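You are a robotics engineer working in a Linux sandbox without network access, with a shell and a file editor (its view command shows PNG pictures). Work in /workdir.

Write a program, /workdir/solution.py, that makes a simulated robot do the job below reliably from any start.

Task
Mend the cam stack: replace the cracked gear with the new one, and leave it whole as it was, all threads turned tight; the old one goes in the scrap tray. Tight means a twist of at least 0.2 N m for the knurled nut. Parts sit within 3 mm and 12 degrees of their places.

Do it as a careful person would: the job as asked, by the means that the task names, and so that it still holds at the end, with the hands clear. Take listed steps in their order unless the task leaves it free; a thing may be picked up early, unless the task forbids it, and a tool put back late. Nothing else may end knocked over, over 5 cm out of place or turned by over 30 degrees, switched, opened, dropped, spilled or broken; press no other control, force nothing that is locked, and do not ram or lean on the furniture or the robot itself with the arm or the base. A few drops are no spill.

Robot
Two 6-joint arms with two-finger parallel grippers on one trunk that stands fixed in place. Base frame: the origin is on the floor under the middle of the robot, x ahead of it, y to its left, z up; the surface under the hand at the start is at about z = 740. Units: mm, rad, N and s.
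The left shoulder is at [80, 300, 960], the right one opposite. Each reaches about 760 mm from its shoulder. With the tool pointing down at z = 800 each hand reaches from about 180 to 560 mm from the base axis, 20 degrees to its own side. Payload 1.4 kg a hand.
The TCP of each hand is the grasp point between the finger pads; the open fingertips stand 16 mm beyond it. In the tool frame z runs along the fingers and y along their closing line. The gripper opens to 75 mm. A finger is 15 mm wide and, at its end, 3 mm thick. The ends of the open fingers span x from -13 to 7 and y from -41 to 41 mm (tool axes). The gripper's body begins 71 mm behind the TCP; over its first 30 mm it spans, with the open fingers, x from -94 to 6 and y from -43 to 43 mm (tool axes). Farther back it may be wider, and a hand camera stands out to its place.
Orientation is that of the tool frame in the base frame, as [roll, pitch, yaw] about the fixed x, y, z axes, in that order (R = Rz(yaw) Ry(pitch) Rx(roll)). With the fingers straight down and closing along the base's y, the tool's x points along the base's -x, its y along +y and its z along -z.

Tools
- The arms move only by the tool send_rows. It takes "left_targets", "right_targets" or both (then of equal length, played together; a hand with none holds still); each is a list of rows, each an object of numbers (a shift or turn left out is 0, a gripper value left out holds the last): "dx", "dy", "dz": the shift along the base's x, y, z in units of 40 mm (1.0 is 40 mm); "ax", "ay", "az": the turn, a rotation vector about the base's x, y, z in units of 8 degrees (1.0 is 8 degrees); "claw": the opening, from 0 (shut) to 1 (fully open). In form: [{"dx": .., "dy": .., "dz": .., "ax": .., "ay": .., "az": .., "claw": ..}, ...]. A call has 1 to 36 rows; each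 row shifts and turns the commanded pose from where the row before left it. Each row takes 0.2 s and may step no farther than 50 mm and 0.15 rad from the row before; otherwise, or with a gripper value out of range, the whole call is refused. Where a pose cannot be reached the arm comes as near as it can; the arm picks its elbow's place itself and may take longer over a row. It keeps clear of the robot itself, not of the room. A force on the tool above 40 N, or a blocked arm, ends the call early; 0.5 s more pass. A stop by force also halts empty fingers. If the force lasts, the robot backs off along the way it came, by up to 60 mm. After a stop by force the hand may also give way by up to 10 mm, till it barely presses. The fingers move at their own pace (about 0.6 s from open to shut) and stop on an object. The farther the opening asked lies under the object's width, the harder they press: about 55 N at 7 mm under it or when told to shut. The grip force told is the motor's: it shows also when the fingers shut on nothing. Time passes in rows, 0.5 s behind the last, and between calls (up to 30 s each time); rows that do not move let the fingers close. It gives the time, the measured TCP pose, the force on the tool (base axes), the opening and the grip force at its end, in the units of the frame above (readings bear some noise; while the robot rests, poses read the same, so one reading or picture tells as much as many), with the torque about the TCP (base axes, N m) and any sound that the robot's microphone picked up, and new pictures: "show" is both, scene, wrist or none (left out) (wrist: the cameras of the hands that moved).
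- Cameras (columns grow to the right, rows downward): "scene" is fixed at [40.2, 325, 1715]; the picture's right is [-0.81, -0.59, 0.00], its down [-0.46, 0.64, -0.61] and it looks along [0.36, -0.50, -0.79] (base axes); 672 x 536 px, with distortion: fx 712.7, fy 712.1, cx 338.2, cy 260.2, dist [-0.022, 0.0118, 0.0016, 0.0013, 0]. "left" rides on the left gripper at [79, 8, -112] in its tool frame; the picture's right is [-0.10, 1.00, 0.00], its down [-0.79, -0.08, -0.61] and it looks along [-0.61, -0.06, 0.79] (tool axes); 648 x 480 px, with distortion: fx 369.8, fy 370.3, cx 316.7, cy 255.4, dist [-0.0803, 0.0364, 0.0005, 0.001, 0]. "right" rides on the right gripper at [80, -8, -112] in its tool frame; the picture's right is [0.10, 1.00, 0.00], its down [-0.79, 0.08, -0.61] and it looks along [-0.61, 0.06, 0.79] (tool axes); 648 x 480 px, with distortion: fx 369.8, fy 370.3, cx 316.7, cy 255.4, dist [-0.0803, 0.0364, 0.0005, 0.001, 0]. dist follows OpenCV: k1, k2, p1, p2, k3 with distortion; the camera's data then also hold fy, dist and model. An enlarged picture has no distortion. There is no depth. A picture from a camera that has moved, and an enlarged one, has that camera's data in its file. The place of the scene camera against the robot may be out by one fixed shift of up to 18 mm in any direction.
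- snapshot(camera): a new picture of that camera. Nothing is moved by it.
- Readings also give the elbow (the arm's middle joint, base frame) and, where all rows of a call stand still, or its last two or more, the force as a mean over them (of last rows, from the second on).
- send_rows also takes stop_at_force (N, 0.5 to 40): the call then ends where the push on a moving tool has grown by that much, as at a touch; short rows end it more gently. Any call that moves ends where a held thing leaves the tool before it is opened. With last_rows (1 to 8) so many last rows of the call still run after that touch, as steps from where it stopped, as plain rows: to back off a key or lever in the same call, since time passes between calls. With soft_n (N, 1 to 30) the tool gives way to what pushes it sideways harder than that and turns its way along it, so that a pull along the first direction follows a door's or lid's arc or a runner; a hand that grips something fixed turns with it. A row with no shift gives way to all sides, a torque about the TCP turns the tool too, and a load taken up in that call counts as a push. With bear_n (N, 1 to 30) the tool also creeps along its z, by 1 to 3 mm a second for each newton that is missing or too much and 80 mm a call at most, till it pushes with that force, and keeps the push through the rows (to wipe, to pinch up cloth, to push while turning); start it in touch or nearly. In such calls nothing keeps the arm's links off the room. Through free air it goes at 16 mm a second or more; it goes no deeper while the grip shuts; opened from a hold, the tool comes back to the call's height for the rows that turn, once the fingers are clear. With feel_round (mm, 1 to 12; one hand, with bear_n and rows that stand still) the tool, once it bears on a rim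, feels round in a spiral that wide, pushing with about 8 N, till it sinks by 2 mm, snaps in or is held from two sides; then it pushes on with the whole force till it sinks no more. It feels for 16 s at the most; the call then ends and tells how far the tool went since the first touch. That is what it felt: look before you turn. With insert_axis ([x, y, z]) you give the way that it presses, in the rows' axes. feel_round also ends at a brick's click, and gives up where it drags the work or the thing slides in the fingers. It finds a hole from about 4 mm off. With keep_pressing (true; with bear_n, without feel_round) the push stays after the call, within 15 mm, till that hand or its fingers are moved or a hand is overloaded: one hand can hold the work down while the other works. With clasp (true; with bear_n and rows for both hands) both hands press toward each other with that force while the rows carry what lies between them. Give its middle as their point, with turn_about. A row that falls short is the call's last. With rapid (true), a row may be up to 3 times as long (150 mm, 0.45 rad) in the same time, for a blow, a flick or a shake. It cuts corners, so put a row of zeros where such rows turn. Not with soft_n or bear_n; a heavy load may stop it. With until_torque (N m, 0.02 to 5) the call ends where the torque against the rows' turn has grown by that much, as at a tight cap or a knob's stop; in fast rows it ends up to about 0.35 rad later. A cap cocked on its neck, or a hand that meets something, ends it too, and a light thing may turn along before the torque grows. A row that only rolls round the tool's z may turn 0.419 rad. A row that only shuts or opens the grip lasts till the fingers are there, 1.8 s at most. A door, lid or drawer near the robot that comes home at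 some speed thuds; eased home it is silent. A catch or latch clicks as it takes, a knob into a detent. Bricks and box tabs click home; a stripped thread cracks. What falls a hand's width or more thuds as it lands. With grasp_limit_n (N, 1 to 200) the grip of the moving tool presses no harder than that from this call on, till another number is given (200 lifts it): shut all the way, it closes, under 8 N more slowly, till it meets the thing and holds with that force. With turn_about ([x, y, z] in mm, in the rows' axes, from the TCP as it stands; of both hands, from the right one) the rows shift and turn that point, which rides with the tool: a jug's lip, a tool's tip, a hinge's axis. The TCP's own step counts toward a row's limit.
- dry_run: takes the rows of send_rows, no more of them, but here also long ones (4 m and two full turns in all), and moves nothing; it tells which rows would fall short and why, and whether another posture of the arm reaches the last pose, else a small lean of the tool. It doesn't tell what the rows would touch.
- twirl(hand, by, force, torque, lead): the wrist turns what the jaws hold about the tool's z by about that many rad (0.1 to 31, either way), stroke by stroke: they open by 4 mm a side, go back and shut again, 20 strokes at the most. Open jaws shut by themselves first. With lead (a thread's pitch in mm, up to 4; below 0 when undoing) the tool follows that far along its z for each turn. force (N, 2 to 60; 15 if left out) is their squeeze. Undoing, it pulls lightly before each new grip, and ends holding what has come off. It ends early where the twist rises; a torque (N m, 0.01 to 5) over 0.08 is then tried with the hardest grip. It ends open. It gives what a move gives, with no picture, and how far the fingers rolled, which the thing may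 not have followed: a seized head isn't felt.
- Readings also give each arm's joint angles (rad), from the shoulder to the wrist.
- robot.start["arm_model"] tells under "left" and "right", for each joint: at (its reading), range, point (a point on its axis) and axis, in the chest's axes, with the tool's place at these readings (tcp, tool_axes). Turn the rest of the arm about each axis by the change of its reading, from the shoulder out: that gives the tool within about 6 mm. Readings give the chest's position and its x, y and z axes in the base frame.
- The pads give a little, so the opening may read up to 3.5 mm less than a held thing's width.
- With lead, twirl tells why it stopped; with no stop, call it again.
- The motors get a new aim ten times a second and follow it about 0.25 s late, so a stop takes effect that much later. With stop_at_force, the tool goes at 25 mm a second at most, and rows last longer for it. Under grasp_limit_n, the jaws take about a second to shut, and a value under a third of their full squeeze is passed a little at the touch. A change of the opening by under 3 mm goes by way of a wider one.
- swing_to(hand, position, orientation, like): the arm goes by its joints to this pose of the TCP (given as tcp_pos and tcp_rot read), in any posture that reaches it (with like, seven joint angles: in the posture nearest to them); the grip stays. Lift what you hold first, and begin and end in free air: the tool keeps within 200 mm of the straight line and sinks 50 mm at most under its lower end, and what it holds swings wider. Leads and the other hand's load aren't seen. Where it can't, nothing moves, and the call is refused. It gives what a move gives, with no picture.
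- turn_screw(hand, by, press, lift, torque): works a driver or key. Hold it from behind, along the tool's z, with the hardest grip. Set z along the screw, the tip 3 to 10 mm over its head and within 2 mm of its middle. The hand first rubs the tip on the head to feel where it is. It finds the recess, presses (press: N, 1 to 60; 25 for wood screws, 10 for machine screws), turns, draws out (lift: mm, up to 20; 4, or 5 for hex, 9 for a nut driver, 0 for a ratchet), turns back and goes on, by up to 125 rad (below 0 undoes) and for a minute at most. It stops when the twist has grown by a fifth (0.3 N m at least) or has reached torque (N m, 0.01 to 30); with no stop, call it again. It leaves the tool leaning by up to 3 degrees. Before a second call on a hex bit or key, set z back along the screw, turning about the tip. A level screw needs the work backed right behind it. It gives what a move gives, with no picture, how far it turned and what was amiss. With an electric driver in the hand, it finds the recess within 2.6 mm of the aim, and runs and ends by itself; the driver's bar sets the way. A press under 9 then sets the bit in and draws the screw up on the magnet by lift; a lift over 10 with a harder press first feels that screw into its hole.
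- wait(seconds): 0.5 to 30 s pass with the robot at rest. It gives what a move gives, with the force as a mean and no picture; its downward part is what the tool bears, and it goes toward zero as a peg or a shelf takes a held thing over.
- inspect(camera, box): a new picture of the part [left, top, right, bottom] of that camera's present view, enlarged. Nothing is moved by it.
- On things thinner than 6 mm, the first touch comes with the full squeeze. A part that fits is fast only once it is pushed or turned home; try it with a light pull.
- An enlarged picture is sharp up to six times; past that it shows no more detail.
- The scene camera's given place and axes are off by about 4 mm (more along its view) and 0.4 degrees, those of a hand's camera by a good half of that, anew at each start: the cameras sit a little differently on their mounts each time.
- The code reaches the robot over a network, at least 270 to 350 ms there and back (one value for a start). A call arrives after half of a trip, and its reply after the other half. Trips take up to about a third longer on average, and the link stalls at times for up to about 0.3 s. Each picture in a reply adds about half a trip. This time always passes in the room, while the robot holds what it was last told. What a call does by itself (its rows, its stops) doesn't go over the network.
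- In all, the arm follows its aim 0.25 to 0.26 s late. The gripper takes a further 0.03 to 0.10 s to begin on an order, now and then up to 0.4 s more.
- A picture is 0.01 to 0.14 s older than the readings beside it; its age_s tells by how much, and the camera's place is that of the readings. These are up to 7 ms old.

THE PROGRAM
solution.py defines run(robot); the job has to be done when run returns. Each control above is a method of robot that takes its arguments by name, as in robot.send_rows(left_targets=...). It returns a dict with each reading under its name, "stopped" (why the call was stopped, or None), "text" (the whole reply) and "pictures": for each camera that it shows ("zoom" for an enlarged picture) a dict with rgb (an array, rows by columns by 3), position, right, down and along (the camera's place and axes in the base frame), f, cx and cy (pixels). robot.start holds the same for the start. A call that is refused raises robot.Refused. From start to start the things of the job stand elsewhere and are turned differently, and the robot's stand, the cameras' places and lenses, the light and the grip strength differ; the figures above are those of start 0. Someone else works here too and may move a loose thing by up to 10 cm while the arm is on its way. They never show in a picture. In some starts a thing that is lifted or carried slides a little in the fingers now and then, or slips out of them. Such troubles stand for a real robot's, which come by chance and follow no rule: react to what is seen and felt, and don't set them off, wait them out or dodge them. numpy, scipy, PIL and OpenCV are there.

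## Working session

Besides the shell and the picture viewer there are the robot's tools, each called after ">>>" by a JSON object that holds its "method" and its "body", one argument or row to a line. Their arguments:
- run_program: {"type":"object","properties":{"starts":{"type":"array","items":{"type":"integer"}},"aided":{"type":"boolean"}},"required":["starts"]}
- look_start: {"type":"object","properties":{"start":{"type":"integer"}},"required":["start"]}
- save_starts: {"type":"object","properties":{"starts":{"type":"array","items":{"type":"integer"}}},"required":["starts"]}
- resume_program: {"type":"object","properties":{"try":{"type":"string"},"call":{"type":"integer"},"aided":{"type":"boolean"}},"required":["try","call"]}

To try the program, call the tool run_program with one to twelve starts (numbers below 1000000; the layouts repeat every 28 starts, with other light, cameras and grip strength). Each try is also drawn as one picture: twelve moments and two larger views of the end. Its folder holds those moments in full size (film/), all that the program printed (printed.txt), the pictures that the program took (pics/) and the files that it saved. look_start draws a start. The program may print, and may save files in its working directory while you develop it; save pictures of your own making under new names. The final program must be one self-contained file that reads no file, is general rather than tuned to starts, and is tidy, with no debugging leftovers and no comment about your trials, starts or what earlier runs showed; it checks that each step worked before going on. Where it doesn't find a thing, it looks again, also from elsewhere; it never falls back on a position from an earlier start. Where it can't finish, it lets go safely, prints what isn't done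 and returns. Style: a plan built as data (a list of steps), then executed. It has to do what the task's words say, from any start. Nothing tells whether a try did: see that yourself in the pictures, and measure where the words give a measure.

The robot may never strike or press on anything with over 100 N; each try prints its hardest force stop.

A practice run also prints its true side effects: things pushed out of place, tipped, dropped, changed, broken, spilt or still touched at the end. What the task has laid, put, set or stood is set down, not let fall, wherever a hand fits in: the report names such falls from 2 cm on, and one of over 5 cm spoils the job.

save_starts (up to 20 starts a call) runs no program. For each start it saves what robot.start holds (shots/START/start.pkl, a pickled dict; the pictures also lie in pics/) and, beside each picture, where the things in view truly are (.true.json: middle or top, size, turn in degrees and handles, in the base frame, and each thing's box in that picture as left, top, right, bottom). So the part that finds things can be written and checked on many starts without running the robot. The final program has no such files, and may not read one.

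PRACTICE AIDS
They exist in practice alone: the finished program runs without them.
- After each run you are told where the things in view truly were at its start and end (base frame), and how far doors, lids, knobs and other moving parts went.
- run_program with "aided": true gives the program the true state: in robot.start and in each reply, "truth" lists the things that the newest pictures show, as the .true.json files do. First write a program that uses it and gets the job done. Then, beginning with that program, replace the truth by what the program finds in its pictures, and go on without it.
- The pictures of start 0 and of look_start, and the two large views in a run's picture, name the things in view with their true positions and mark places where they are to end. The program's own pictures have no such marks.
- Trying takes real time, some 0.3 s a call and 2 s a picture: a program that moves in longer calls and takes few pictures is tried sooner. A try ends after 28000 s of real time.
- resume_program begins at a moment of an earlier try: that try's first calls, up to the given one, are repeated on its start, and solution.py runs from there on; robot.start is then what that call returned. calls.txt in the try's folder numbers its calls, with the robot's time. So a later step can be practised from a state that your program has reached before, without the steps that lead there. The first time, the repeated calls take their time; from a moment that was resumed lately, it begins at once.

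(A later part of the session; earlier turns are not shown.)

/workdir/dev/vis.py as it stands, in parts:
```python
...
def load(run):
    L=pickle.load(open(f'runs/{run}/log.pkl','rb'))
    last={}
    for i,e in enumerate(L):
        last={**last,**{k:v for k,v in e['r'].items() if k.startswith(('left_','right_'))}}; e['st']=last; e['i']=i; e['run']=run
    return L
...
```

```bash
cd /workdir && for r in 025_start94 025_start84 025_start103 025_start107; do echo "##### $r"; sed -n '/=== 23/,$p' runs/$r/out.txt | grep -av "learn\|look\|climb" | sed -n '/until_torque/,$p' | sed 's/lead.*gap/gap/; s/tip \[[^]]* \([0-9.]*\) *\]/z \1/' | cut -c1-150 | head -70; done
```

```text
##### 025_start94
  520 t881 send n28  {'until_torque': 0.2} -> z 865.1 h -79.3 lean 7.5 gap 24.4 F [-6. -2.  0.] Mz 0.00 
     S -107 -78 -90 -90 -90 -90 -90 -90 -91 xyz 0,0,866 0,0,854 0,-1,845 0,0,835
  521 t882 send n2   -> z 865.4 h -84.8 lean 7.7 gap 24.4 F [-4. -0. -1.] Mz 0.06 
     S -113 -78 -90 -90 -90 -90 -90 -90 -91 xyz 0,0,866 0,0,854 0,-1,845 0,0,835
  522 t884 send n2   -> z 865.4 h -90.4 lean 7.8 gap 24.4 F [-3. -1.  0.] Mz -0.04 
     S -118 -78 -90 -90 -90 -90 -90 -90 -91 xyz 0,0,866 0,0,854 0,-1,845 0,0,835
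  523 t887 send n13 claw 41 {'rapid': True} -> z 867.7 h 134.6 lean 8.2 gap 41.3 F [-3. -1. -1.] Mz -0.04 
  525 t889 send n2   -> z 862.5 h 134.7 lean 8.1 gap 41.3 F [2. 1. 0.] Mz 0.01 
  526 t890 send n2   -> z  h 135.0 lean 8.0 gap 41.3 F [-2. -1.  0.] Mz -0.03 
  527 t892 send n3 claw 0 {'grasp_limit_n': 200} -> z 862.4 h 135.0 lean 8.0 gap 24.3 F [-2. -1.  0.] Mz 0.02 
  528 t899 send n28  {'until_torque': 0.2} -> z 861.4 h -78.8 lean 7.4 gap 24.3 F [-0. -1. -0.] Mz 0.06 
     S 27 -78 -90 -90 -90 -90 -90 -90 -91 xyz 0,0,866 0,0,854 0,-1,845 0,0,835
  529 t900 send n2   -> z 861.3 h -83.9 lean 7.5 gap 24.3 F [-1.  0.  1.] Mz 0.04 
     S 22 -78 -90 -90 -90 -90 -90 -90 -91 xyz 0,0,865 0,0,854 0,-1,845 0,0,835
  530 t902 send n2   -> z 861.4 h -89.3 lean 7.5 gap 24.3 F [-5. -2. -0.] Mz 0.02 
     S 17 -78 -90 -90 -90 -90 -90 -90 -91 xyz 0,0,865 0,0,854 0,-1,845 0,0,835
  531 t903 send n2   -> z 861.6 h -93.0 lean 7.5 gap 24.3 F [1. 0. 0.] Mz 0.01 
     S 13 -78 -90 -90 -90 -90 -90 -90 -91 xyz 0,0,865 0,0,854 0,-1,845 0,0,835
  532 t907 send n13 claw 41 {'rapid': True} -> z 867.5 h 134.5 lean 7.9 gap 41.4 F [ 2.  0. -1.] Mz 0.00 
  534 t909 send n3   -> z 861.9 h 135.2 lean 8.1 gap 41.4 F [1. 1. 0.] Mz 0.01 
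  535 t910 send n2   -> z  h 135.2 lean 8.0 gap 41.4 F [-2. -1. -0.] Mz 0.00 
  536 t912 send n3 claw 0 {'grasp_limit_n': 200} -> z 865.4 h 135.1 lean 7.9 gap 24.3 F [-2. -1. -0.] Mz 0.00 
  537 t916 send n28  {'until_torque': 0.2} -> z 864.7 h 1.4 lean 7.5 gap 24.3 F [ 0.  1. -1.] Mz -0.52 stopped in row 19 (right hand): the torque grew
     S -116 -78 -90 -90 -90 -90 -90 -90 -91 xyz 0,0,865 0,0,854 0,-1,845 0,0,835
  538 t917 send n2   -> z 864.8 h 0.5 lean 8.1 gap 24.3 F [ 3. -1. -0.] Mz 0.30 
     S -116 -78 -90 -90 -90 -90 -90 -90 -91 xyz 0,0,865 0,0,854 0,-1,845 0,0,835
  539 t918 send n2   -> z 864.8 h 0.0 lean 8.0 gap 24.3 F [ 2. -0.  0.] Mz 0.33 
     S -117 -78 -90 -90 -90 -90 -90 -90 -91 xyz 0,0,865 0,0,854 0,-1,845 0,0,835
  540 t920 send n2   -> z 864.7 h -2.0 lean 8.1 gap 24.3 F [ 0. -1. -0.] Mz 0.13 
     S -118 -79 -91 -91 -90 -90 -90 -90 -91 xyz 0,0,865 0,0,854 0,-1,845 0,0,835
  541 t921 send n2   -> z 864.6 h -3.9 lean 8.1 gap 24.3 F [ 3. -1.  2.] Mz 0.09 
     S -121 -81 -92 -92 -90 -90 -90 -90 -91 xyz 0,0,865 0,0,854 0,-1,845 0,0,835
  542 t922 send n2   -> z 864.7 h -5.9 lean 8.0 gap 24.3 F [ 2. -1. -0.] Mz 0.13 
     S -122 -82 -93 -93 -91 -90 -90 -90 -91 xyz 0,0,865 0,0,854 0,-1,845 0,0,835
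  543 t924 send n2   -> z 864.7 h -8.1 lean 8.4 gap 24.3 F [ 2. -0.  2.] Mz 0.12 
     S -124 -84 -94 -93 -91 -90 -90 -90 -91 xyz 0,0,865 0,0,854 0,-1,845 0,0,835
  544 t925 send n2   -> z 864.8 h -10.1 lean 8.4 gap 24.3 F [2. 0. 2.] Mz 0.12 
     S -126 -85 -95 -94 -92 -90 -90 -90 -91 xyz 0,0,865 0,0,854 0,-1,845 0,0,835
  545 t926 send n2   -> z 864.7 h -12.3 lean 8.3 gap 24.3 F [ 0. -0.  0.] Mz 0.11 
     S -129 -86 -96 -95 -92 -90 -90 -90 -91 xyz 0,0,865 0,0,854 0,-1,845 0,0,835
  546 t927 send n2   -> z 864.7 h -14.1 lean 8.3 gap 24.3 F [ 0. -0. -0.] Mz 0.19 
     S -130 -87 -97 -95 -92 -91 -90 -90 -91 xyz 0,0,865 0,0,854 0,-1,845 0,0,835
  547 t928 send n2   -> z 864.7 h -15.9 lean 8.2 gap 24.3 F [ 1. -1. -0.] Mz 0.14 
     S -132 -88 -97 -95 -92 -91 -90 -90 -91 xyz 0,0,865 0,0,854 0,-1,845 0,0,835
  548 t930 send n2   -> z 864.7 h -17.8 lean 8.2 gap 24.3 F [ 1. -1. -0.] Mz 0.08 
     S -134 -89 -98 -96 -92 -91 -90 -90 -91 xyz 0,0,865 0,0,854 0,-1,845 0,0,835
  549 t931 send n2   -> z 864.6 h -19.7 lean 8.2 gap 24.3 F [-0. -2. -0.] Mz 0.12 
     S -136 -89 -99 -96 -92 -91 -91 -90 -91 xyz 0,0,865 0,0,854 0,-1,845 0,0,835
  550 t932 send n2   -> z 864.5 h -21.6 lean 8.2 gap 24.3 F [ 1. -0. -0.] Mz 0.12 
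     S -138 -90 -99 -96 -92 -91 -91 -90 -91 xyz 0,0,865 0,0,854 0,-1,845 0,0,835
  551 t933 send n2   -> z 864.5 h -23.7 lean 8.2 gap 24.3 F [-1. -1.  0.] Mz 0.11 
     S -140 -91 -100 -97 -93 -91 -91 -91 -91 xyz 0,0,865 0,0,854 0,-1,845 0,0,835
  552 t935 send n2   -> z 864.5 h -25.7 lean 8.3 gap 24.3 F [ 1. -2.  1.] Mz 0.10 
     S -142 -92 -101 -97 -93 -91 -91 -91 -91 xyz 0,0,865 0,0,854 0,-1,845 0,0,835
  553 t936 send n2   -> z 864.4 h -27.6 lean 8.2 gap 24.3 F [-3. -1. -1.] Mz 0.10 
     S -143 -93 -101 -98 -93 -91 -91 -91 -91 xyz 0,0,865 0,0,854 0,-1,845 0,0,835
  554 t937 send n2   -> z 864.7 h -29.5 lean 8.2 gap 24.3 F [-1. -1.  1.] Mz 0.14 
     S -145 -94 -102 -98 -93 -91 -91 -91 -91 xyz 0,0,865 0,0,854 0,-1,845 0,0,835
  555 t938 send n2   -> z 864.6 h -31.1 lean 8.2 gap 24.3 F [ 0. -1. -0.] Mz 0.12 
     S -147 -95 -102 -98 -93 -91 -91 -91 -91 xyz 0,0,865 0,0,854 0,-1,845 0,-1,835
  556 t940 send n2   -> z 864.8 h -33.0 lean 8.2 gap 24.3 F [ 1. -1. -0.] Mz 0.12 
     S -149 -96 -103 -99 -93 -91 -91 -91 -91 xyz 0,0,865 0,0,854 0,-1,845 0,-1,835
  557 t941 send n2   -> z 864.6 h -34.7 lean 8.1 gap 24.3 F [-0. -2.  0.] Mz 0.17 
     S -150 -97 -104 -99 -93 -92 -91 -91 -91 xyz 0,0,865 0,0,854 0,-1,845 0,-1,835
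  558 t942 send n2   -> z 864.4 h -36.7 lean 8.3 gap 24.3 F [-2. -1. -0.] Mz 0.19 
     S -152 -98 -104 -99 -93 -92 -91 -91 -91 xyz 0,0,865 0,0,854 0,-1,845 0,-1,835
  559 t944 send n2   -> z 864.5 h -38.5 lean 8.2 gap 24.3 F [-1. -0.  0.] Mz 0.16 
     S -154 -99 -105 -100 -93 -92 -91 -91 -91 xyz 0,0,865 0,0,854 0,-1,845 0,-1,835
  560 t945 send n2   -> z 864.3 h -40.5 lean 8.3 gap 24.3 F [-3. -1.  0.] Mz 0.16 
     S -156 -100 -106 -100 -94 -92 -91 -91 -92 xyz 0,0,865 0,0,854 0,-1,845 0,-1,835
##### 025_start84
  527 t880 send n28  {'until_torque': 0.2} -> z 861.8 h -79.5 lean 8.3 gap 24.3 F [-1. -1. -0.] Mz 0.05 
     S -96 -72 -90 -90 -89 -89 -90 -90 -90 xyz 0,0,866 0,0,854 0,0,845 0,1,835
  528 t882 send n2   -> z  h -85.0 lean 8.2 gap 24.3 F [0. 0. 0.] Mz 0.00 
     S -101 -72 -90 -90 -89 -89 -90 -90 -90 xyz 0,0,866 0,0,854 0,0,845 0,1,835
  529 t883 send n2   -> z 862.4 h -90.2 lean 8.3 gap 24.3 F [1. 1. 1.] Mz 0.02 
     S -106 -72 -90 -90 -89 -89 -90 -90 -90 xyz 0,0,866 0,0,854 0,0,845 0,1,835
  530 t887 send n13 claw 41 {'rapid': True} -> z 865.2 h 134.6 lean 8.2 gap 41.0 F [-1. -0. -0.] Mz -0.04 
  532 t888 send n2   -> z 862.8 h 135.0 lean 7.9 gap 41.0 F [ 1. -1. -0.] Mz -0.04 
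  533 t890 send n3 claw 0 {'grasp_limit_n': 200} -> z 862.7 h 135.0 lean 8.0 gap 24.3 F [-0. -1.  1.] Mz 0.00 
  534 t896 send n28  {'until_torque': 0.2} -> z 861.9 h -79.1 lean 8.3 gap 24.3 F [ 3. -0.  2.] Mz 0.04 
     S 39 -72 -90 -90 -89 -89 -90 -90 -90 xyz 0,0,865 0,0,854 0,0,845 0,1,835
  535 t898 send n2   -> z  h -84.5 lean 8.2 gap 24.3 F [1. 0. 0.] Mz 0.07 
     S 34 -72 -90 -90 -89 -89 -90 -90 -90 xyz 0,0,865 0,0,854 0,0,845 0,1,835
  536 t899 send n2   -> z 861.9 h -89.5 lean 8.3 gap 24.3 F [0. 0. 1.] Mz -0.01 
     S 29 -72 -90 -90 -89 -89 -90 -90 -90 xyz 0,0,865 0,0,854 0,0,845 0,1,835
  537 t900 send n2   -> z 861.8 h -94.6 lean 8.4 gap 24.3 F [-2. -1.  0.] Mz 0.02 
     S 24 -72 -90 -90 -89 -89 -90 -90 -90 xyz 0,0,865 0,0,854 0,0,845 0,1,835
  538 t904 send n13 claw 41 {'rapid': True} -> z 864.5 h 134.7 lean 8.3 gap 41.6 F [-4. -1.  0.] Mz -0.01 
  540 t905 send n2   -> z 862.9 h 134.9 lean 7.9 gap 41.6 F [2. 0. 0.] Mz -0.01 
  541 t907 send n3 claw 0 {'grasp_limit_n': 200} -> z 863.1 h 134.9 lean 7.9 gap 24.3 F [-1. -1. -1.] Mz 0.01 
  542 t912 send n28  {'until_torque': 0.2} -> z  h 3.2 lean 8.4 gap 24.2 F [ 0.  1. -1.] Mz -0.24 stopped in row 19 (right hand): the torque grew by t
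     S -105 -72 -90 -89 -89 -89 -90 -90 -90 xyz 0,0,865 0,0,854 0,0,845 0,1,835
  543 t913 send n2   -> z 862.9 h 2.7 lean 8.4 gap 24.2 F [ 2. -0.  1.] Mz 0.43 
     S -105 -72 -90 -89 -89 -89 -90 -90 -90 xyz 0,0,865 0,0,854 0,0,845 0,1,835
  544 t914 send n1   -> z 862.9 h 2.5 lean 8.5 gap 24.2 F [3. 1. 0.] Mz 0.36 
  545 t915 send n2   -> z 862.9 h 2.4 lean 8.4 gap 24.1 F [2. 1. 1.] Mz 0.43 
     S -105 -72 -90 -90 -89 -89 -90 -90 -90 xyz 0,0,865 0,0,854 0,0,845 0,1,835
  546 t916 send n1   -> z  h 2.1 lean 8.6 gap 24.1 F [2. 1. 1.] Mz 0.42 
  547 t917 send n2 claw 41  -> z 862.7 h -0.7 lean 8.2 gap 41.0 F [-0.  1.  0.] Mz 0.03 
TIGHT -105 -72 -90 -90 -89 -89 -90 -90 -90 xyz 0,0,865 0,0,854 0,0,845 0,1,835
=== 24 straighten the cams  call 547 t 917 wall 1350
  548 t920 send n7   -> z 882.6 h -32.3 lean 9.7 gap 41.0 F [ 1.  1. -0.] Mz 0.03 
  549 t921 send n2 claw 63  -> z 882.8 h -32.5 lean 9.6 gap 63.2 F [2. 1. 0.] Mz 0.03 
  550 t922 send n2   -> z 867.1 h -35.1 lean 9.9 gap 63.2 F [ 0.  0. -1.] Mz -0.02 
STRAIGHT -105 -72 -90 -90 -89 -89 -90 -90 -90 xyz 0,0,865 0,0,854 0,0,845 0,1,835
=== 25 clear the hand  call 551 t 922 wall 1354
  552 t925 send n7   -> z 928.1 h 1.3 lean 9.5 gap 63.2 F [-0.  1.  0.] Mz -0.01 
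  553 t926 send n2 claw 75  -> z 927.6 h 1.5 lean 9.5 gap 75.1 F [1. 0. 0.] Mz 0.00 
  554 t928 send n2   -> z 929.6 h 0.1 lean 10.0 gap 75.1 F [ 1. -0. -0.] Mz 0.02 
The cam stack is mended.
END t 928 wall 1358
##### 025_start103
  583 t1013 send n25  {'until_torque': 0.2} -> z 862.7 h -74.0 lean 8.8 gap 24.5 F [3. 1. 1.] Mz 0.04 
     S -139 -89 -90 -90 -90 -90 -90 -90 -90 xyz 0,0,866 0,0,854 0,-1,845 0,0,835
  584 t1014 send n2   -> z 862.6 h -79.3 lean 8.7 gap 24.5 F [0. 1. 0.] Mz 0.05 
     S -144 -89 -90 -90 -90 -90 -90 -90 -90 xyz 0,0,866 0,0,854 0,-1,845 0,0,835
  585 t1015 send n2   -> z 862.5 h -84.3 lean 8.5 gap 24.5 F [ 0.  1. -0.] Mz 0.02 
     S -149 -89 -90 -90 -90 -90 -90 -90 -90 xyz 0,0,866 0,0,854 0,-1,845 0,0,835
  586 t1017 send n2   -> z 862.5 h -89.4 lean 8.4 gap 24.5 F [ 3.  0. -0.] Mz 0.03 
     S -154 -89 -90 -90 -90 -90 -90 -90 -90 xyz 0,0,866 0,0,854 0,-1,845 0,0,835
  587 t1020 send n13 claw 41 {'rapid': True} -> z 866.4 h 114.5 lean 8.0 gap 41.6 F [2. 0. 0.] Mz -0.05 
  589 t1023 send n3   -> z 865.9 h 114.6 lean 8.0 gap 41.6 F [-2. -0.  0.] Mz 0.02 
  590 t1024 send n2   -> z 860.3 h 115.1 lean 8.1 gap 41.6 F [-6. -2. -1.] Mz 0.01 
  591 t1026 send n3 claw 0 {'grasp_limit_n': 200} -> z 860.1 h 115.2 lean 8.1 gap 24.4 F [3. 1. 0.] Mz -0.01 
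  592 t1033 send n25  {'until_torque': 0.2} -> z  h -73.9 lean 9.1 gap 24.4 F [4. 2. 0.] Mz 0.08 
     S 20 -122 -104 -95 -93 -92 -92 -91 -91 xyz 0,0,866 0,1,854 0,-1,845 0,0,835
  593 t1034 send n2   -> z 859.1 h -78.7 lean 8.9 gap 24.4 F [-0.  0.  1.] Mz 0.11 
     S 15 -127 -104 -95 -93 -93 -92 -91 -91 xyz 0,0,866 0,1,854 0,-1,845 0,0,835
  594 t1036 send n2   -> z  h -83.7 lean 8.8 gap 24.4 F [-2.  1. -0.] Mz 0.07 
     S 10 -132 -104 -95 -94 -93 -92 -91 -91 xyz 0,0,866 0,1,854 0,-1,845 0,0,835
  595 t1037 send n2   -> z 859.1 h -88.6 lean 8.7 gap 24.4 F [ 2.  1. -1.] Mz 0.09 
     S 5 -137 -104 -96 -94 -93 -92 -91 -91 xyz 0,0,866 0,1,854 0,-1,845 0,0,835
  596 t1041 send n13 claw 41 {'rapid': True} -> z 865.5 h 114.5 lean 8.0 gap 41.4 F [-2. -1. -1.] Mz -0.01 
  598 t1043 send n3   -> z 865.5 h 114.7 lean 7.9 gap 41.4 F [-2. -1.  0.] Mz 0.01 
  599 t1044 send n2   -> z 859.5 h 114.8 lean 8.1 gap 41.4 F [2. 1. 0.] Mz 0.01 
  600 t1046 send n3 claw 0 {'grasp_limit_n': 200} -> z 860.2 h 115.4 lean 8.0 gap 23.9 F [ 1.  0. -0.] Mz -0.03 
  601 t1054 send n25  {'until_torque': 0.2} -> z 859.3 h -73.8 lean 9.0 gap 23.9 F [4. 1. 2.] Mz 0.09 
     S 179 -146 -105 -98 -95 -93 -92 -92 -91 xyz 0,0,865 0,0,854 0,-1,845 0,0,835
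  602 t1056 send n2   -> z 859.2 h -78.3 lean 8.9 gap 23.9 F [-0.  0.  0.] Mz 0.10 
     S 175 -149 -105 -98 -95 -94 -92 -92 -91 xyz 0,0,865 0,0,854 0,-1,845 0,0,835
  603 t1057 send n2   -> z 859.3 h -83.0 lean 8.8 gap 23.9 F [ 2.  1. -0.] Mz 0.14 
     S 170 -152 -106 -99 -96 -94 -92 -92 -92 xyz 0,0,865 0,0,854 0,-1,845 0,0,835
  604 t1058 send n2   -> z 859.3 h -87.6 lean 8.7 gap 23.9 F [3. 1. 1.] Mz 0.12 
     S 166 -155 -106 -99 -96 -94 -92 -92 -92 xyz 0,0,865 0,0,854 0,-1,845 0,0,835
  605 t1062 send n13 claw 41 {'rapid': True} -> z 864.7 h 114.5 lean 8.0 gap 41.0 F [ 0. -1.  0.] Mz -0.01 
  607 t1064 send n3   -> z 864.3 h 114.9 lean 7.9 gap 41.0 F [-1. -1.  0.] Mz -0.03 
  608 t1065 send n2   -> z 861.5 h 114.9 lean 8.1 gap 41.0 F [-0. -0.  0.] Mz 0.03 
  609 t1067 send n3 claw 0 {'grasp_limit_n': 200} -> z 860.4 h 115.1 lean 8.0 gap 24.4 F [3. 2. 1.] Mz 0.05 
  610 t1068 send n25  {'until_torque': 0.2} -> z 860.3 h 107.7 lean 8.2 gap 24.4 F [1. 1. 1.] Mz -0.14 stopped in row 3 (right hand): the torque grew 
     S 158 -151 -102 -99 -96 -94 -92 -92 -92 xyz 0,0,865 0,0,854 0,-1,845 0,0,835
  611 t1069 send n2   -> z 860.2 h 104.2 lean 8.1 gap 24.4 F [-2. -1. -1.] Mz 0.10 
     S 155 -152 -103 -99 -96 -94 -92 -92 -92 xyz 0,0,865 0,0,854 0,-1,845 0,0,835
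  612 t1071 send n2   -> z 860.1 h 100.6 lean 8.1 gap 24.4 F [-2. -1. -0.] Mz 0.08 
     S 151 -154 -104 -100 -96 -94 -93 -92 -92 xyz 0,0,865 0,0,854 0,-1,845 0,0,835
  613 t1072 send n2   -> z 860.2 h 97.0 lean 8.1 gap 24.4 F [-3. -2.  0.] Mz 0.11 
     S 148 -155 -105 -100 -96 -95 -93 -92 -92 xyz 0,0,865 0,0,854 0,-1,845 0,0,835
  614 t1073 send n2   -> z 860.1 h 93.5 lean 8.0 gap 24.4 F [-1. -2.  1.] Mz 0.13 
     S 144 -156 -105 -101 -96 -95 -93 -92 -92 xyz 0,0,865 0,0,854 0,-1,845 0,0,835
  615 t1075 send n2   -> z 860.2 h 90.3 lean 8.1 gap 24.4 F [ 3.  0. -1.] Mz 0.15 
     S 141 -157 -106 -101 -97 -95 -93 -92 -92 xyz 0,0,865 0,0,854 0,-1,845 0,-1,835
  616 t1076 send n2   -> z 860.3 h 87.3 lean 8.2 gap 24.4 F [2. 0. 0.] Mz 0.09 
     S 138 -157 -106 -101 -97 -95 -93 -92 -92 xyz 0,0,865 0,0,854 0,-1,845 0,-1,835
  617 t1077 send n2   -> z 860.2 h 84.0 lean 7.9 gap 24.4 F [-2. -1. -1.] Mz 0.17 
     S 135 -158 -107 -102 -97 -95 -93 -92 -92 xyz 0,0,865 0,0,854 0,-1,845 0,-1,835
  618 t1078 send n2   -> z 860.3 h 81.1 lean 8.1 gap 24.4 F [ 0. -2. -1.] Mz 0.20 
     S 132 -159 -107 -102 -97 -95 -93 -92 -92 xyz 0,0,865 0,0,854 0,-1,845 0,-1,835
  619 t1080 send n2   -> z 860.2 h 78.2 lean 8.0 gap 24.4 F [-3. -1. -0.] Mz 0.20 
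     S 129 -160 -108 -102 -97 -95 -93 -92 -92 xyz 0,0,865 0,0,854 0,-2,845 0,-1,835
  620 t1081 send n2   -> z 860.2 h 75.4 lean 8.1 gap 24.4 F [ 0. -1. -0.] Mz 0.19 
     S 126 -162 -108 -102 -97 -95 -93 -92 -92 xyz 0,0,865 0,0,854 0,-2,845 0,-1,835
  621 t1082 send n2   -> z 860.3 h 72.6 lean 8.1 gap 24.4 F [ 1. -1. -0.] Mz 0.15 
     S 124 -162 -108 -102 -97 -95 -93 -92 -92 xyz 0,0,865 0,0,854 0,-2,845 0,-1,835
  622 t1084 send n2   -> z 860.1 h 69.8 lean 8.0 gap 24.4 F [-1. -1. -0.] Mz 0.18 
     S 121 -163 -108 -102 -97 -95 -93 -92 -92 xyz 0,0,865 0,0,854 0,-2,845 0,-1,835
  623 t1085 send n2   -> z 859.8 h 66.8 lean 8.0 gap 24.4 F [-6. -1. -0.] Mz 0.18 
     S 118 -163 -109 -103 -97 -95 -93 -92 -92 xyz 0,0,865 0,0,854 0,-2,845 0,-1,835
  624 t1086 send n2   -> z 860.2 h 64.1 lean 8.0 gap 24.4 F [-3. -2. -1.] Mz 0.22 
     S 115 -164 -109 -103 -97 -95 -93 -92 -92 xyz 0,0,865 0,0,854 0,-2,845 0,-1,835
  625 t1087 send n2   -> z 860.1 h 61.6 lean 8.1 gap 24.4 F [ 1. -2.  0.] Mz 0.20 
     S 113 -165 -109 -103 -97 -95 -93 -92 -92 xyz 0,0,865 0,0,854 0,-2,845 0,-1,835
  626 t1089 send n2   -> z 860.1 h 59.1 lean 8.1 gap 24.4 F [2. 0. 0.] Mz 0.19 
     S 110 -166 -109 -103 -97 -95 -93 -92 -92 xyz 0,0,865 0,0,854 0,-2,845 0,-1,835
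##### 025_start107
  538 t930 send n28  {'until_torque': 0.2} -> z 861.4 h -74.4 lean 8.8 gap 24.2 F [3. 2. 2.] Mz 0.06 
     S 118 -79 -90 -90 -89 -90 -90 -90 -90 xyz 0,0,867 0,0,854 0,0,845 0,0,835
  539 t931 send n2   -> z 861.4 h -79.7 lean 8.6 gap 24.2 F [2. 1. 1.] Mz 0.02 
     S 113 -79 -90 -90 -89 -90 -90 -90 -90 xyz 0,0,867 0,0,854 0,0,845 0,0,835
  540 t932 send n2   -> z 861.3 h -85.0 lean 8.4 gap 24.2 F [0. 0. 1.] Mz 0.03 
     S 107 -79 -90 -90 -89 -90 -90 -90 -90 xyz 0,0,867 0,0,854 0,0,845 0,0,835
  541 t934 send n2   -> z 861.1 h -90.4 lean 8.3 gap 24.2 F [-5. -2.  1.] Mz 0.06 
     S 102 -79 -90 -90 -89 -90 -90 -90 -90 xyz 0,0,867 0,0,854 0,0,845 0,0,835
  542 t937 send n13 claw 41 {'rapid': True} -> z  h 139.9 lean 8.3 gap 41.4 F [ 1.  0. -0.] Mz -0.03 
  544 t939 send n2   -> z 863.2 h 139.8 lean 8.0 gap 41.4 F [-1. -0. -0.] Mz 0.00 
  545 t941 send n3 claw 0 {'grasp_limit_n': 200} -> z 862.1 h 140.0 lean 8.0 gap 24.2 F [2. 2. 1.] Mz -0.01 
  546 t947 send n28  {'until_torque': 0.2} -> z 860.7 h -74.2 lean 9.1 gap 24.2 F [2. 1. 2.] Mz 0.05 
     S -113 -79 -90 -90 -89 -90 -90 -90 -90 xyz 0,0,866 0,0,854 0,0,845 0,0,835
  547 t949 send n2   -> z 860.8 h -79.5 lean 8.7 gap 24.2 F [-2. -0.  0.] Mz 0.05 
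     S -119 -79 -90 -90 -89 -90 -90 -90 -90 xyz 0,0,866 0,0,854 0,0,845 0,0,835
  548 t950 send n2   -> z 860.7 h -85.0 lean 8.5 gap 24.2 F [1. 1. 1.] Mz 0.04 
     S -124 -79 -90 -90 -89 -90 -90 -90 -90 xyz 0,0,866 0,0,854 0,0,845 0,0,835
  549 t951 send n2   -> z 860.5 h -90.5 lean 8.2 gap 24.2 F [-1.  1.  1.] Mz 0.04 
     S -130 -79 -90 -90 -89 -90 -90 -90 -90 xyz 0,0,866 0,0,854 0,0,845 0,0,835
  550 t955 send n13 claw 41 {'rapid': True} -> z 859.6 h 139.9 lean 8.4 gap 41.2 F [5. 2. 1.] Mz -0.01 
  552 t957 send n2   -> z 860.5 h 139.7 lean 8.3 gap 41.2 F [ 2.  1. -0.] Mz 0.02 
  553 t958 send n2   -> z  h 140.1 lean 8.1 gap 41.2 F [-6. -3. -1.] Mz -0.02 
  554 t960 send n3 claw 0 {'grasp_limit_n': 200} -> z 863.9 h 139.9 lean 8.0 gap 24.2 F [3. 1. 1.] Mz 0.03 
  555 t966 send n28  {'until_torque': 0.2} -> z 862.5 h -74.4 lean 9.0 gap 24.2 F [3. 1. 3.] Mz 0.07 
     S 16 -79 -90 -90 -89 -90 -90 -90 -90 xyz 0,0,865 0,0,854 0,0,845 0,0,835
  556 t968 send n2   -> z  h -79.8 lean 8.5 gap 24.2 F [3. 2. 1.] Mz 0.04 
     S 10 -79 -90 -90 -89 -90 -90 -90 -90 xyz 0,0,865 0,0,854 0,0,845 0,0,835
  557 t969 send n2   -> z 862.4 h -85.2 lean 8.2 gap 24.2 F [-2. -0.  0.] Mz 0.07 
     S 5 -79 -90 -90 -89 -90 -90 -90 -90 xyz 0,0,865 0,0,854 0,0,845 0,0,835
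  558 t972 send n13 claw 41 {'rapid': True} -> z 858.9 h 139.5 lean 8.5 gap 41.8 F [-2. -2. -0.] Mz -0.03 
  560 t974 send n2   -> z 861.9 h 140.2 lean 7.9 gap 41.8 F [-6. -3. -0.] Mz -0.04 
  561 t976 send n3 claw 0 {'grasp_limit_n': 200} -> z 859.9 h 140.2 lean 8.0 gap 24.1 F [-0. -1. -0.] Mz 0.03 
  562 t984 send n28  {'until_torque': 0.2} -> z 859.1 h -9.3 lean 10.3 gap 24.1 F [-1.  1. -1.] Mz -0.06 stopped in row 20 (right hand): the torque gr
     S -145 -162 -105 -100 -92 -91 -91 -91 -91 xyz 0,0,865 0,0,854 0,-1,845 0,0,835
  563 t985 send n2   -> z 858.8 h -13.6 lean 8.8 gap 24.1 F [-4. -2.  0.] Mz 0.16 
     S -149 -164 -106 -100 -92 -91 -91 -91 -91 xyz 0,0,865 0,0,854 0,-1,845 0,0,835
  564 t986 send n2   -> z  h -17.6 lean 8.9 gap 24.1 F [ 1. -0.  1.] Mz 0.12 
     S -153 -167 -107 -101 -93 -91 -91 -91 -91 xyz 0,0,865 0,0,854 0,-1,845 0,0,835
  565 t988 send n2   -> z 858.8 h -21.4 lean 8.9 gap 24.1 F [-1. -1.  0.] Mz 0.16 
     S -157 -169 -107 -101 -93 -91 -91 -91 -91 xyz 0,0,865 0,0,854 0,-1,845 0,0,835
  566 t989 send n2   -> z 858.9 h -25.4 lean 8.9 gap 24.1 F [2. 0. 2.] Mz 0.17 
     S -161 -171 -107 -101 -93 -91 -91 -91 -91 xyz 0,0,865 0,0,854 0,-2,845 0,0,835
  567 t990 send n2   -> z 858.9 h -29.5 lean 8.9 gap 24.1 F [3. 1. 1.] Mz 0.17 
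     S -165 -174 -108 -101 -93 -91 -91 -91 -91 xyz 0,0,865 0,0,854 0,-2,845 0,0,835
  568 t992 send n2   -> z 858.9 h -33.5 lean 8.9 gap 24.1 F [2. 0. 1.] Mz 0.18 
     S -169 -176 -108 -102 -93 -92 -91 -91 -91 xyz 0,0,865 0,0,854 0,-2,845 0,0,835
  569 t993 send n2   -> z 858.9 h -37.3 lean 8.9 gap 24.1 F [2. 0. 0.] Mz 0.21 
     S -172 -179 -108 -102 -93 -92 -92 -92 -91 xyz 0,0,865 0,0,853 0,-2,845 0,0,835
  570 t994 send n2   -> z 858.7 h -41.0 lean 8.9 gap 24.1 F [-0. -1.  1.] Mz 0.21 
     S -176 179 -109 -102 -93 -92 -92 -92 -91 xyz 0,0,865 0,0,853 0,-2,845 0,0,835
  571 t995 send n2   -> z 858.9 h -45.0 lean 8.9 gap 24.1 F [1. 0. 1.] Mz 0.20 
     S 180 177 -109 -102 -93 -92 -92 -92 -91 xyz 0,0,865 0,0,853 0,-2,845 0,0,835
  572 t997 send n2   -> z 858.8 h -49.1 lean 8.8 gap 24.1 F [ 2. -1.  1.] Mz 0.16 
     S 176 175 -109 -102 -93 -92 -92 -92 -91 xyz 0,0,865 0,0,853 0,-2,844 0,0,835
  573 t998 send n2   -> z 858.7 h -52.9 lean 8.8 gap 24.1 F [-1. -1.  0.] Mz 0.20 
     S 172 173 -109 -102 -93 -92 -92 -92 -91 xyz 0,0,865 0,0,853 0,-2,844 0,0,835
  574 t999 send n2   -> z 858.7 h -56.7 lean 8.7 gap 24.1 F [ 0. -0.  0.] Mz 0.22 
     S 168 172 -109 -102 -93 -92 -92 -92 -91 xyz 0,0,865 0,0,853 0,-2,844 0,0,835
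  575 t1000 send n2   -> z 858.6 h -60.8 lean 8.7 gap 24.1 F [-1.  0. -0.] Mz 0.21 
     S 164 170 -109 -102 -93 -92 -92 -92 -91 xyz 0,0,865 0,0,853 0,-2,844 0,0,835
  576 t1002 send n2   -> z 858.7 h -64.5 lean 8.7 gap 24.1 F [1. 1. 1.] Mz 0.21 
     S 161 168 -109 -102 -93 -92 -92 -92 -91 xyz 0,0,865 0,0,853 0,-2,844 0,0,835
  577 t1003 send n2   -> z 858.9 h -68.4 lean 8.7 gap 24.1 F [ 5.  3. -0.] Mz 0.16 
     S 157 165 -109 -102 -94 -92 -92 -92 -91 xyz 0,0,865 0,0,853 0,-2,844 0,0,835
  578 t1004 send n2   -> z 858.7 h -72.3 lean 8.7 gap 24.1 F [-2. -1. -1.] Mz 0.30 
     S 153 163 -109 -102 -93 -92 -92 -92 -91 xyz 0,0,865 0,0,853 0,-2,844 0,0,835
  579 t1006 send n2   -> z  h -76.1 lean 8.6 gap 24.1 F [3. 1. 0.] Mz 0.26 
     S 149 162 -109 -102 -93 -92 -92 -92 -91 xyz 0,0,865 0,0,853 0,-2,844 0,0,834
  580 t1007 send n2   -> z  h -80.1 lean 8.5 gap 24.1 F [3. 0. 2.] Mz 0.23 
     S 145 161 -109 -102 -93 -92 -92 -92 -91 xyz 0,0,865 0,0,853 0,-2,844 0,0,834
```

```bash
cd /workdir && cat > t54.py <<'E'
import pickle,glob,re,collections
for f in sorted(glob.glob('runs/02[25]_*/log.pkl')):
    L=pickle.load(open(f,'rb'))
    s=[(k,kk,v) for k,e in enumerate(L) for kk,v in e['r'].items() if 'sound' in kk.lower() or 'heard' in kk.lower()]
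    print(f,s[:8])
L=pickle.load(open('runs/025_start94/log.pkl','rb'))
print(L[537]['r']['text']); print([t for t in L[537]['r']['truth'] if 'nut' in t['name'] or 'plate' in t['name']])
E
python3 t54.py; sed -n '/=== 23/,$p' runs/025_start94/out.txt | grep -av "learn\|look\|climb" | sed -n '/^  560 /,$p' | sed 's/lead.*gap/gap/; s/tip \[[^]]* \([0-9.]*\) *\]/z \1/' | cut -c1-150 | awk '/send/{a=$0; next} /S /{print a, $2,$3,$4,$5; a=""; next} {print a; a=""; print}' | cut -c1-150 | head -80
```

```text
runs/022_start57/log.pkl []
runs/022_start58/log.pkl []
runs/022_start60/log.pkl []
runs/022_start63/log.pkl []
runs/022_start64/log.pkl [(529, 'heard', 'thud')]
runs/022_start65/log.pkl []
runs/022_start68/log.pkl []
runs/022_start69/log.pkl []
runs/022_start73/log.pkl []
runs/022_start76/log.pkl []
runs/022_start77/log.pkl []
runs/022_start78/log.pkl []
runs/025_start100/log.pkl []
runs/025_start102/log.pkl [(463, 'heard', 'thud')]
runs/025_start103/log.pkl []
runs/025_start107/log.pkl []
runs/025_start84/log.pkl []
runs/025_start87/log.pkl []
runs/025_start89/log.pkl []
runs/025_start90/log.pkl []
runs/025_start94/log.pkl []
runs/025_start95/log.pkl []
runs/025_start98/log.pkl []
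runs/025_start99/log.pkl []
time: 916.0
left_tcp_pos: [299.6, 340.5, 1030.4]
left_tcp_rot: [3.138, -0.003, 3.138]
left_ft_force: [-0.6, -0.3, -0.2]
left_torque: [-0.02, 0.03, 0.01]
left_finger_gap: 74.8
left_grip_force: 0.2
left_joint angles: [-0.14, 0.073, 0.0, 1.55, 1.522, 1.574, -0.143]
left_elbow: [99.4, 304.3, 1222.6]
right_tcp_pos: [463.8, -125.1, 881.9]
right_tcp_rot: [3.117, 0.159, -3.133]
right_ft_force: [0.3, 0.7, -0.6]
right_torque: [-0.1, 0.12, -0.52]
right_finger_gap: 24.3
right_grip_force: 59.4
right_joint angles: [0.386, 0.714, 0.0, 1.23, 1.04, 1.607, 0.374]
right_elbow: [236.6, -228.1, 1160.9]
right joints allow a turn about the tool's z of: [1.745, -2.443]
chest position: [-0.2, 0.1, 959.9]
chest axes: [[1.0, 0.0, 0.0], [0.0, 1.0, 0.0], [0.0, 0.0, 1.0]]
stopped in row 19 (right hand): the torque grew by the amount asked; the commanded pose is now the measured one
[{'name': 'pressure plate', 'centre': [464.0, -130.0, 854.0], 'size': [34.0, 34.0, 8.0], 'yaw': -78.0, 'tilt': 0, 'foot_top_z': [850.0, 858.0]}, {'name': 'knurled nut', 'centre': [464.0, -130.0, 865.0], 'size': [26.0, 26.0, 15.0], 'yaw': -116.0, 'tilt': 0, 'foot_top_z': [858.0, 873.0]}]
  560 t945 send n2   -> z 864.3 h -40.5 lean 8.3 gap 24.3 F [-3. -1.  0.] Mz 0.16  -156 -100 -106 -100
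  561 t946 send n2   -> z 864.4 h -42.5 lean 8.3 gap 24.3 F [-1. -2.  0.] Mz 0.16  -158 -100 -106 -101
  562 t947 send n2   -> z 864.2 h -44.5 lean 8.3 gap 24.3 F [-3. -2.  1.] Mz 0.16  -160 -101 -107 -101
  563 t948 send n2   -> z 864.5 h -46.0 lean 8.3 gap 24.3 F [-1. -2.  1.] Mz 0.11  -161 -102 -107 -101
  564 t950 send n2   -> z 864.5 h -47.6 lean 8.3 gap 24.3 F [-0. -1.  0.] Mz 0.14  -163 -102 -107 -101
  565 t951 send n2   -> z 864.5 h -49.6 lean 8.4 gap 24.3 F [ 0. -1.  0.] Mz 0.18  -165 -103 -107 -101
  566 t952 send n2   -> z 864.6 h -51.5 lean 8.5 gap 24.3 F [-2. -1. -0.] Mz 0.18  -167 -104 -108 -101
  567 t954 send n2   -> z 864.6 h -53.2 lean 8.4 gap 24.3 F [-1. -2.  1.] Mz 0.15  -168 -104 -108 -101
  568 t955 send n2   -> z 864.5 h -54.9 lean 8.5 gap 24.3 F [-0. -1.  0.] Mz 0.18  -170 -105 -108 -101
  569 t956 send n2   -> z 864.6 h -56.6 lean 8.5 gap 24.3 F [-0. -0. -0.] Mz 0.18  -171 -105 -108 -102
  570 t957 send n2   -> z 864.7 h -58.2 lean 8.5 gap 24.3 F [-0. -1. -1.] Mz 0.19  -173 -106 -108 -102
  571 t958 send n2   -> z 864.8 h -59.8 lean 8.4 gap 24.3 F [ 1. -1.  0.] Mz 0.16  -175 -106 -108 -102
  572 t960 send n2   -> z 864.8 h -61.4 lean 8.5 gap 24.3 F [ 0. -1.  0.] Mz 0.18  -176 -107 -109 -102
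  573 t961 send n2   -> z 864.6 h -63.1 lean 8.5 gap 24.3 F [-3. -2.  0.] Mz 0.19  -178 -107 -109 -102
  574 t962 send n2   -> z 864.8 h -64.5 lean 8.5 gap 24.3 F [ 1. -0. -0.] Mz 0.21  -179 -108 -109 -102
  575 t964 send n2   -> z 864.8 h -66.4 lean 8.4 gap 24.3 F [ 2. -0.  1.] Mz 0.20  179 -108 -108 -102
  576 t965 send n2   -> z 864.8 h -68.2 lean 8.4 gap 24.3 F [ 2. -0.  2.] Mz 0.20  177 -109 -108 -102
  577 t966 send n2   -> z 864.8 h -70.0 lean 8.4 gap 24.3 F [2. 0. 1.] Mz 0.15  176 -109 -108 -102
  578 t967 send n2   -> z 864.7 h -71.7 lean 8.4 gap 24.3 F [1. 1. 0.] Mz 0.20  174 -110 -108 -102
  579 t968 send n2   -> z 864.6 h -73.6 lean 8.4 gap 24.3 F [-1.  0. -1.] Mz 0.18  172 -110 -109 -102
  580 t970 send n2   -> z 864.8 h -75.2 lean 8.4 gap 24.3 F [0. 1. 1.] Mz 0.21  170 -111 -108 -102
  581 t971 send n2   -> z 864.8 h -76.8 lean 8.4 gap 24.3 F [3. 0. 2.] Mz 0.18  169 -111 -108 -102
  582 t972 send n2   -> z 864.7 h -78.3 lean 8.3 gap 24.3 F [0. 1. 0.] Mz 0.17  167 -112 -108 -102
  583 t973 send n2   -> z 864.7 h -80.0 lean 8.4 gap 24.3 F [-1. -1. -1.] Mz 0.18  166 -112 -109 -102
  584 t975 send n2   -> z 864.7 h -81.4 lean 8.4 gap 24.3 F [-0.  0.  1.] Mz 0.23  164 -113 -109 -102
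  585 t976 send n2   -> z 864.7 h -82.8 lean 8.3 gap 24.3 F [2. 0. 0.] Mz 0.21  163 -113 -109 -102
  586 t977 send n2   -> z 864.6 h -84.6 lean 8.2 gap 24.3 F [1. 0. 0.] Mz 0.18  162 -114 -109 -102
  587 t978 send n2   -> z 864.8 h -86.3 lean 8.3 gap 24.3 F [ 2. -0.  0.] Mz 0.23  160 -115 -109 -102
  588 t980 send n2   -> z 864.5 h -87.9 lean 8.3 gap 24.3 F [-2.  0.  0.] Mz 0.16  158 -115 -109 -102
  589 t981 send n2   -> z 864.7 h -89.4 lean 8.3 gap 24.3 F [ 1. -0.  0.] Mz 0.17  157 -116 -109 -102
  590 t982 send n2   -> z 864.5 h -90.0 lean 8.2 gap 24.3 F [2. 0. 3.] Mz 0.19  156 -116 -108 -102
  591 t983 send n2   -> z 864.7 h -90.2 lean 8.2 gap 24.3 F [3. 0. 1.] Mz 0.12  156 -115 -108 -101
  595 t990 send n29  {'until_torque': 0.2} -> z 862.4 h 137.0 lean 8.1 gap 24.1 F [-1. -1.  1.] Mz -0.11 stopped in row 2 (right hand): the torque gre
  596 t992 send n2   -> z 861.9 h 133.7 lean 8.2 gap 24.2 F [-3. -0.  2.] Mz 0.17  151 -115 -107 -101
  597 t993 send n2   -> z 862.2 h 130.5 lean 8.1 gap 24.2 F [1. 1. 2.] Mz 0.14  148 -117 -107 -102
  598 t994 send n2   -> z 862.2 h 127.5 lean 8.3 gap 24.2 F [-2.  0.  0.] Mz 0.20  145 -118 -108 -102
  599 t995 send n2   -> z 862.2 h 124.4 lean 8.1 gap 24.2 F [ 0. -0. -0.] Mz 0.24  142 -120 -109 -103
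  600 t997 send n2   -> z 862.2 h 121.4 lean 8.1 gap 24.2 F [-1. -1.  1.] Mz 0.26  139 -121 -109 -103
  601 t998 send n2   -> z 862.3 h 118.6 lean 8.1 gap 24.2 F [ 0. -0.  0.] Mz 0.25  137 -122 -110 -103
  602 t999 send n2   -> z 862.3 h 115.7 lean 8.1 gap 24.2 F [ 1. -0. -0.] Mz 0.21  134 -123 -110 -103
  603 t1000 send n2   -> z 862.2 h 112.8 lean 8.1 gap 24.2 F [ 0. -1. -0.] Mz 0.25  131 -124 -110 -103
  604 t1002 send n2   -> z 862.2 h 110.1 lean 8.1 gap 24.2 F [-2. -2.  0.] Mz 0.20  128 -125 -110 -103
  605 t1003 send n2   -> z 862.4 h 107.2 lean 8.0 gap 24.2 F [ 2.  0. -0.] Mz 0.25  126 -126 -110 -103
  606 t1004 send n2   -> z 862.3 h 104.5 lean 8.0 gap 24.2 F [ 1. -1.  1.] Mz 0.29  123 -127 -110 -103
  607 t1005 send n2   -> z 862.1 h 101.8 lean 8.1 gap 24.2 F [ 2. -1.  0.] Mz 0.30  120 -128 -110 -103
  608 t1007 send n2   -> z 862.1 h 99.3 lean 8.1 gap 24.2 F [2. 0. 0.] Mz 0.29  118 -129 -110 -103
  609 t1008 send n2   -> z 862.1 h 96.6 lean 8.1 gap 24.2 F [1. 0. 1.] Mz 0.24  115 -130 -110 -103
  610 t1009 send n2   -> z  h 94.2 lean 8.0 gap 24.2 F [ 0. -1.  1.] Mz 0.29  113 -131 -110 -103
  611 t1010 send n2   -> z 862.3 h 91.4 lean 8.1 gap 24.2 F [5. 2. 2.] Mz 0.28  110 -132 -110 -103
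  612 t1012 send n2   -> z 862.1 h 88.8 lean 8.2 gap 24.2 F [2. 0. 0.] Mz 0.23  108 -133 -110 -103
  613 t1013 send n2   -> z 862.1 h 86.2 lean 8.1 gap 24.2 F [ 2.  1. -0.] Mz 0.25  105 -133 -110 -103
  614 t1014 send n2   -> z  h 83.6 lean 8.1 gap 24.2 F [ 3. -0.  1.] Mz 0.26  103 -134 -110 -103
  615 t1015 send n2   -> z 861.8 h 81.3 lean 8.1 gap 24.2 F [-0. -1.  1.] Mz 0.25  100 -135 -110 -103
  616 t1016 send n2   -> z 861.8 h 79.1 lean 8.1 gap 24.2 F [-1. -1. -0.] Mz 0.25  98 -136 -110 -103
  617 t1018 send n2   -> z  h 76.7 lean 8.0 gap 24.2 F [ 0. -1. -0.] Mz 0.28  96 -137 -110 -103
  618 t1019 send n2   -> z 861.9 h 74.3 lean 8.1 gap 24.2 F [ 0. -0.  1.] Mz 0.28  93 -138 -110 -103
  619 t1020 send n2   -> z 861.9 h 71.9 lean 8.2 gap 24.2 F [-0. -2.  0.] Mz 0.27  91 -139 -110 -103
  620 t1022 send n2   -> z 861.9 h 69.6 lean 8.1 gap 24.2 F [ 3. -0.  1.] Mz 0.28  89 -140 -110 -103
  621 t1023 send n2   -> z 862.3 h 67.1 lean 8.1 gap 24.2 F [4. 1. 1.] Mz 0.36  86 -141 -110 -103
  622 t1024 send n2   -> z 861.9 h 65.7 lean 8.2 gap 24.2 F [ 0. -0. -1.] Mz 0.48  85 -141 -109 -103
  624 t1026 send n2 claw 41  -> z 862.3 h 62.7 lean 8.1 gap 41.1 F [1. 1. 1.] Mz 0.04 
TIGHT 85 -140 -108 -102 -94 -92 -92 -91 -92 xyz 0,0,864 0,0,854 0,-2,845 0,0,835

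=== 24 straighten the cams  call 624 t 1026 wall 1661
  642 t1060 send n28  {'until_torque': 0.2} -> z 859.8 h 133.1 lean 8.1 gap 24.2 F [-0. -1.  1.] Mz -0.18 stopped in row 2 (right hand): the torque gr
  643 t1061 send n2   -> z 859.6 h 129.9 lean 8.1 gap 24.2 F [-1.  0. -1.] Mz 0.20  101 -122 -90 -89
  644 t1063 send n2   -> z 859.6 h 127.0 lean 8.1 gap 24.2 F [0. 1. 1.] Mz 0.18  99 -123 -91 -90
  645 t1064 send n2   -> z 859.7 h 124.0 lean 8.0 gap 24.2 F [ 0. -0.  0.] Mz 0.21  96 -125 -92 -92
  646 t1065 send n2   -> z 859.6 h 120.9 lean 8.0 gap 24.2 F [0. 0. 1.] Mz 0.20  93 -127 -93 -93
  647 t1066 send n2   -> z 859.5 h 117.8 lean 8.0 gap 24.2 F [ 0. -1.  1.] Mz 0.20  90 -129 -94 -94
  648 t1068 send n2   -> z 859.8 h 114.6 lean 8.1 gap 24.2 F [2. 0. 1.] Mz 0.28  87 -131 -96 -95
  649 t1069 send n2   -> z 859.5 h 113.2 lean 8.0 gap 24.2 F [-0. -2.  1.] Mz 0.58  85 -132 -96 -96
  651 t1071 send n2 claw 41  -> z 859.5 h 110.0 lean 8.0 gap 41.3 F [-2. -1. -0.] Mz 0.02 
TIGHT 85 -132 -96 -96 -91 -91 -91 -91 -92 xyz 0,0,864 0,0,854 0,-1,845 0,0,835
  654 t1079 send n2   -> z 866.3 h -34.8 lean 10.1 gap 62.4 F [1. 0. 1.] Mz 0.02 
STRAIGHT 85 -132 -96 -96 -91 -91 -91 -91 -92 xyz 0,0,864 0,0,854 0,-1,845 0,0,835

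=== 25 clear the hand  call 655 t 1079 wall 1723
  658 t1085 send n2   -> z 930.1 h 0.0 lean 10.0 gap 75.0 F [ 0. -1.  0.] Mz -0.04 
The cam stack is mended.
```

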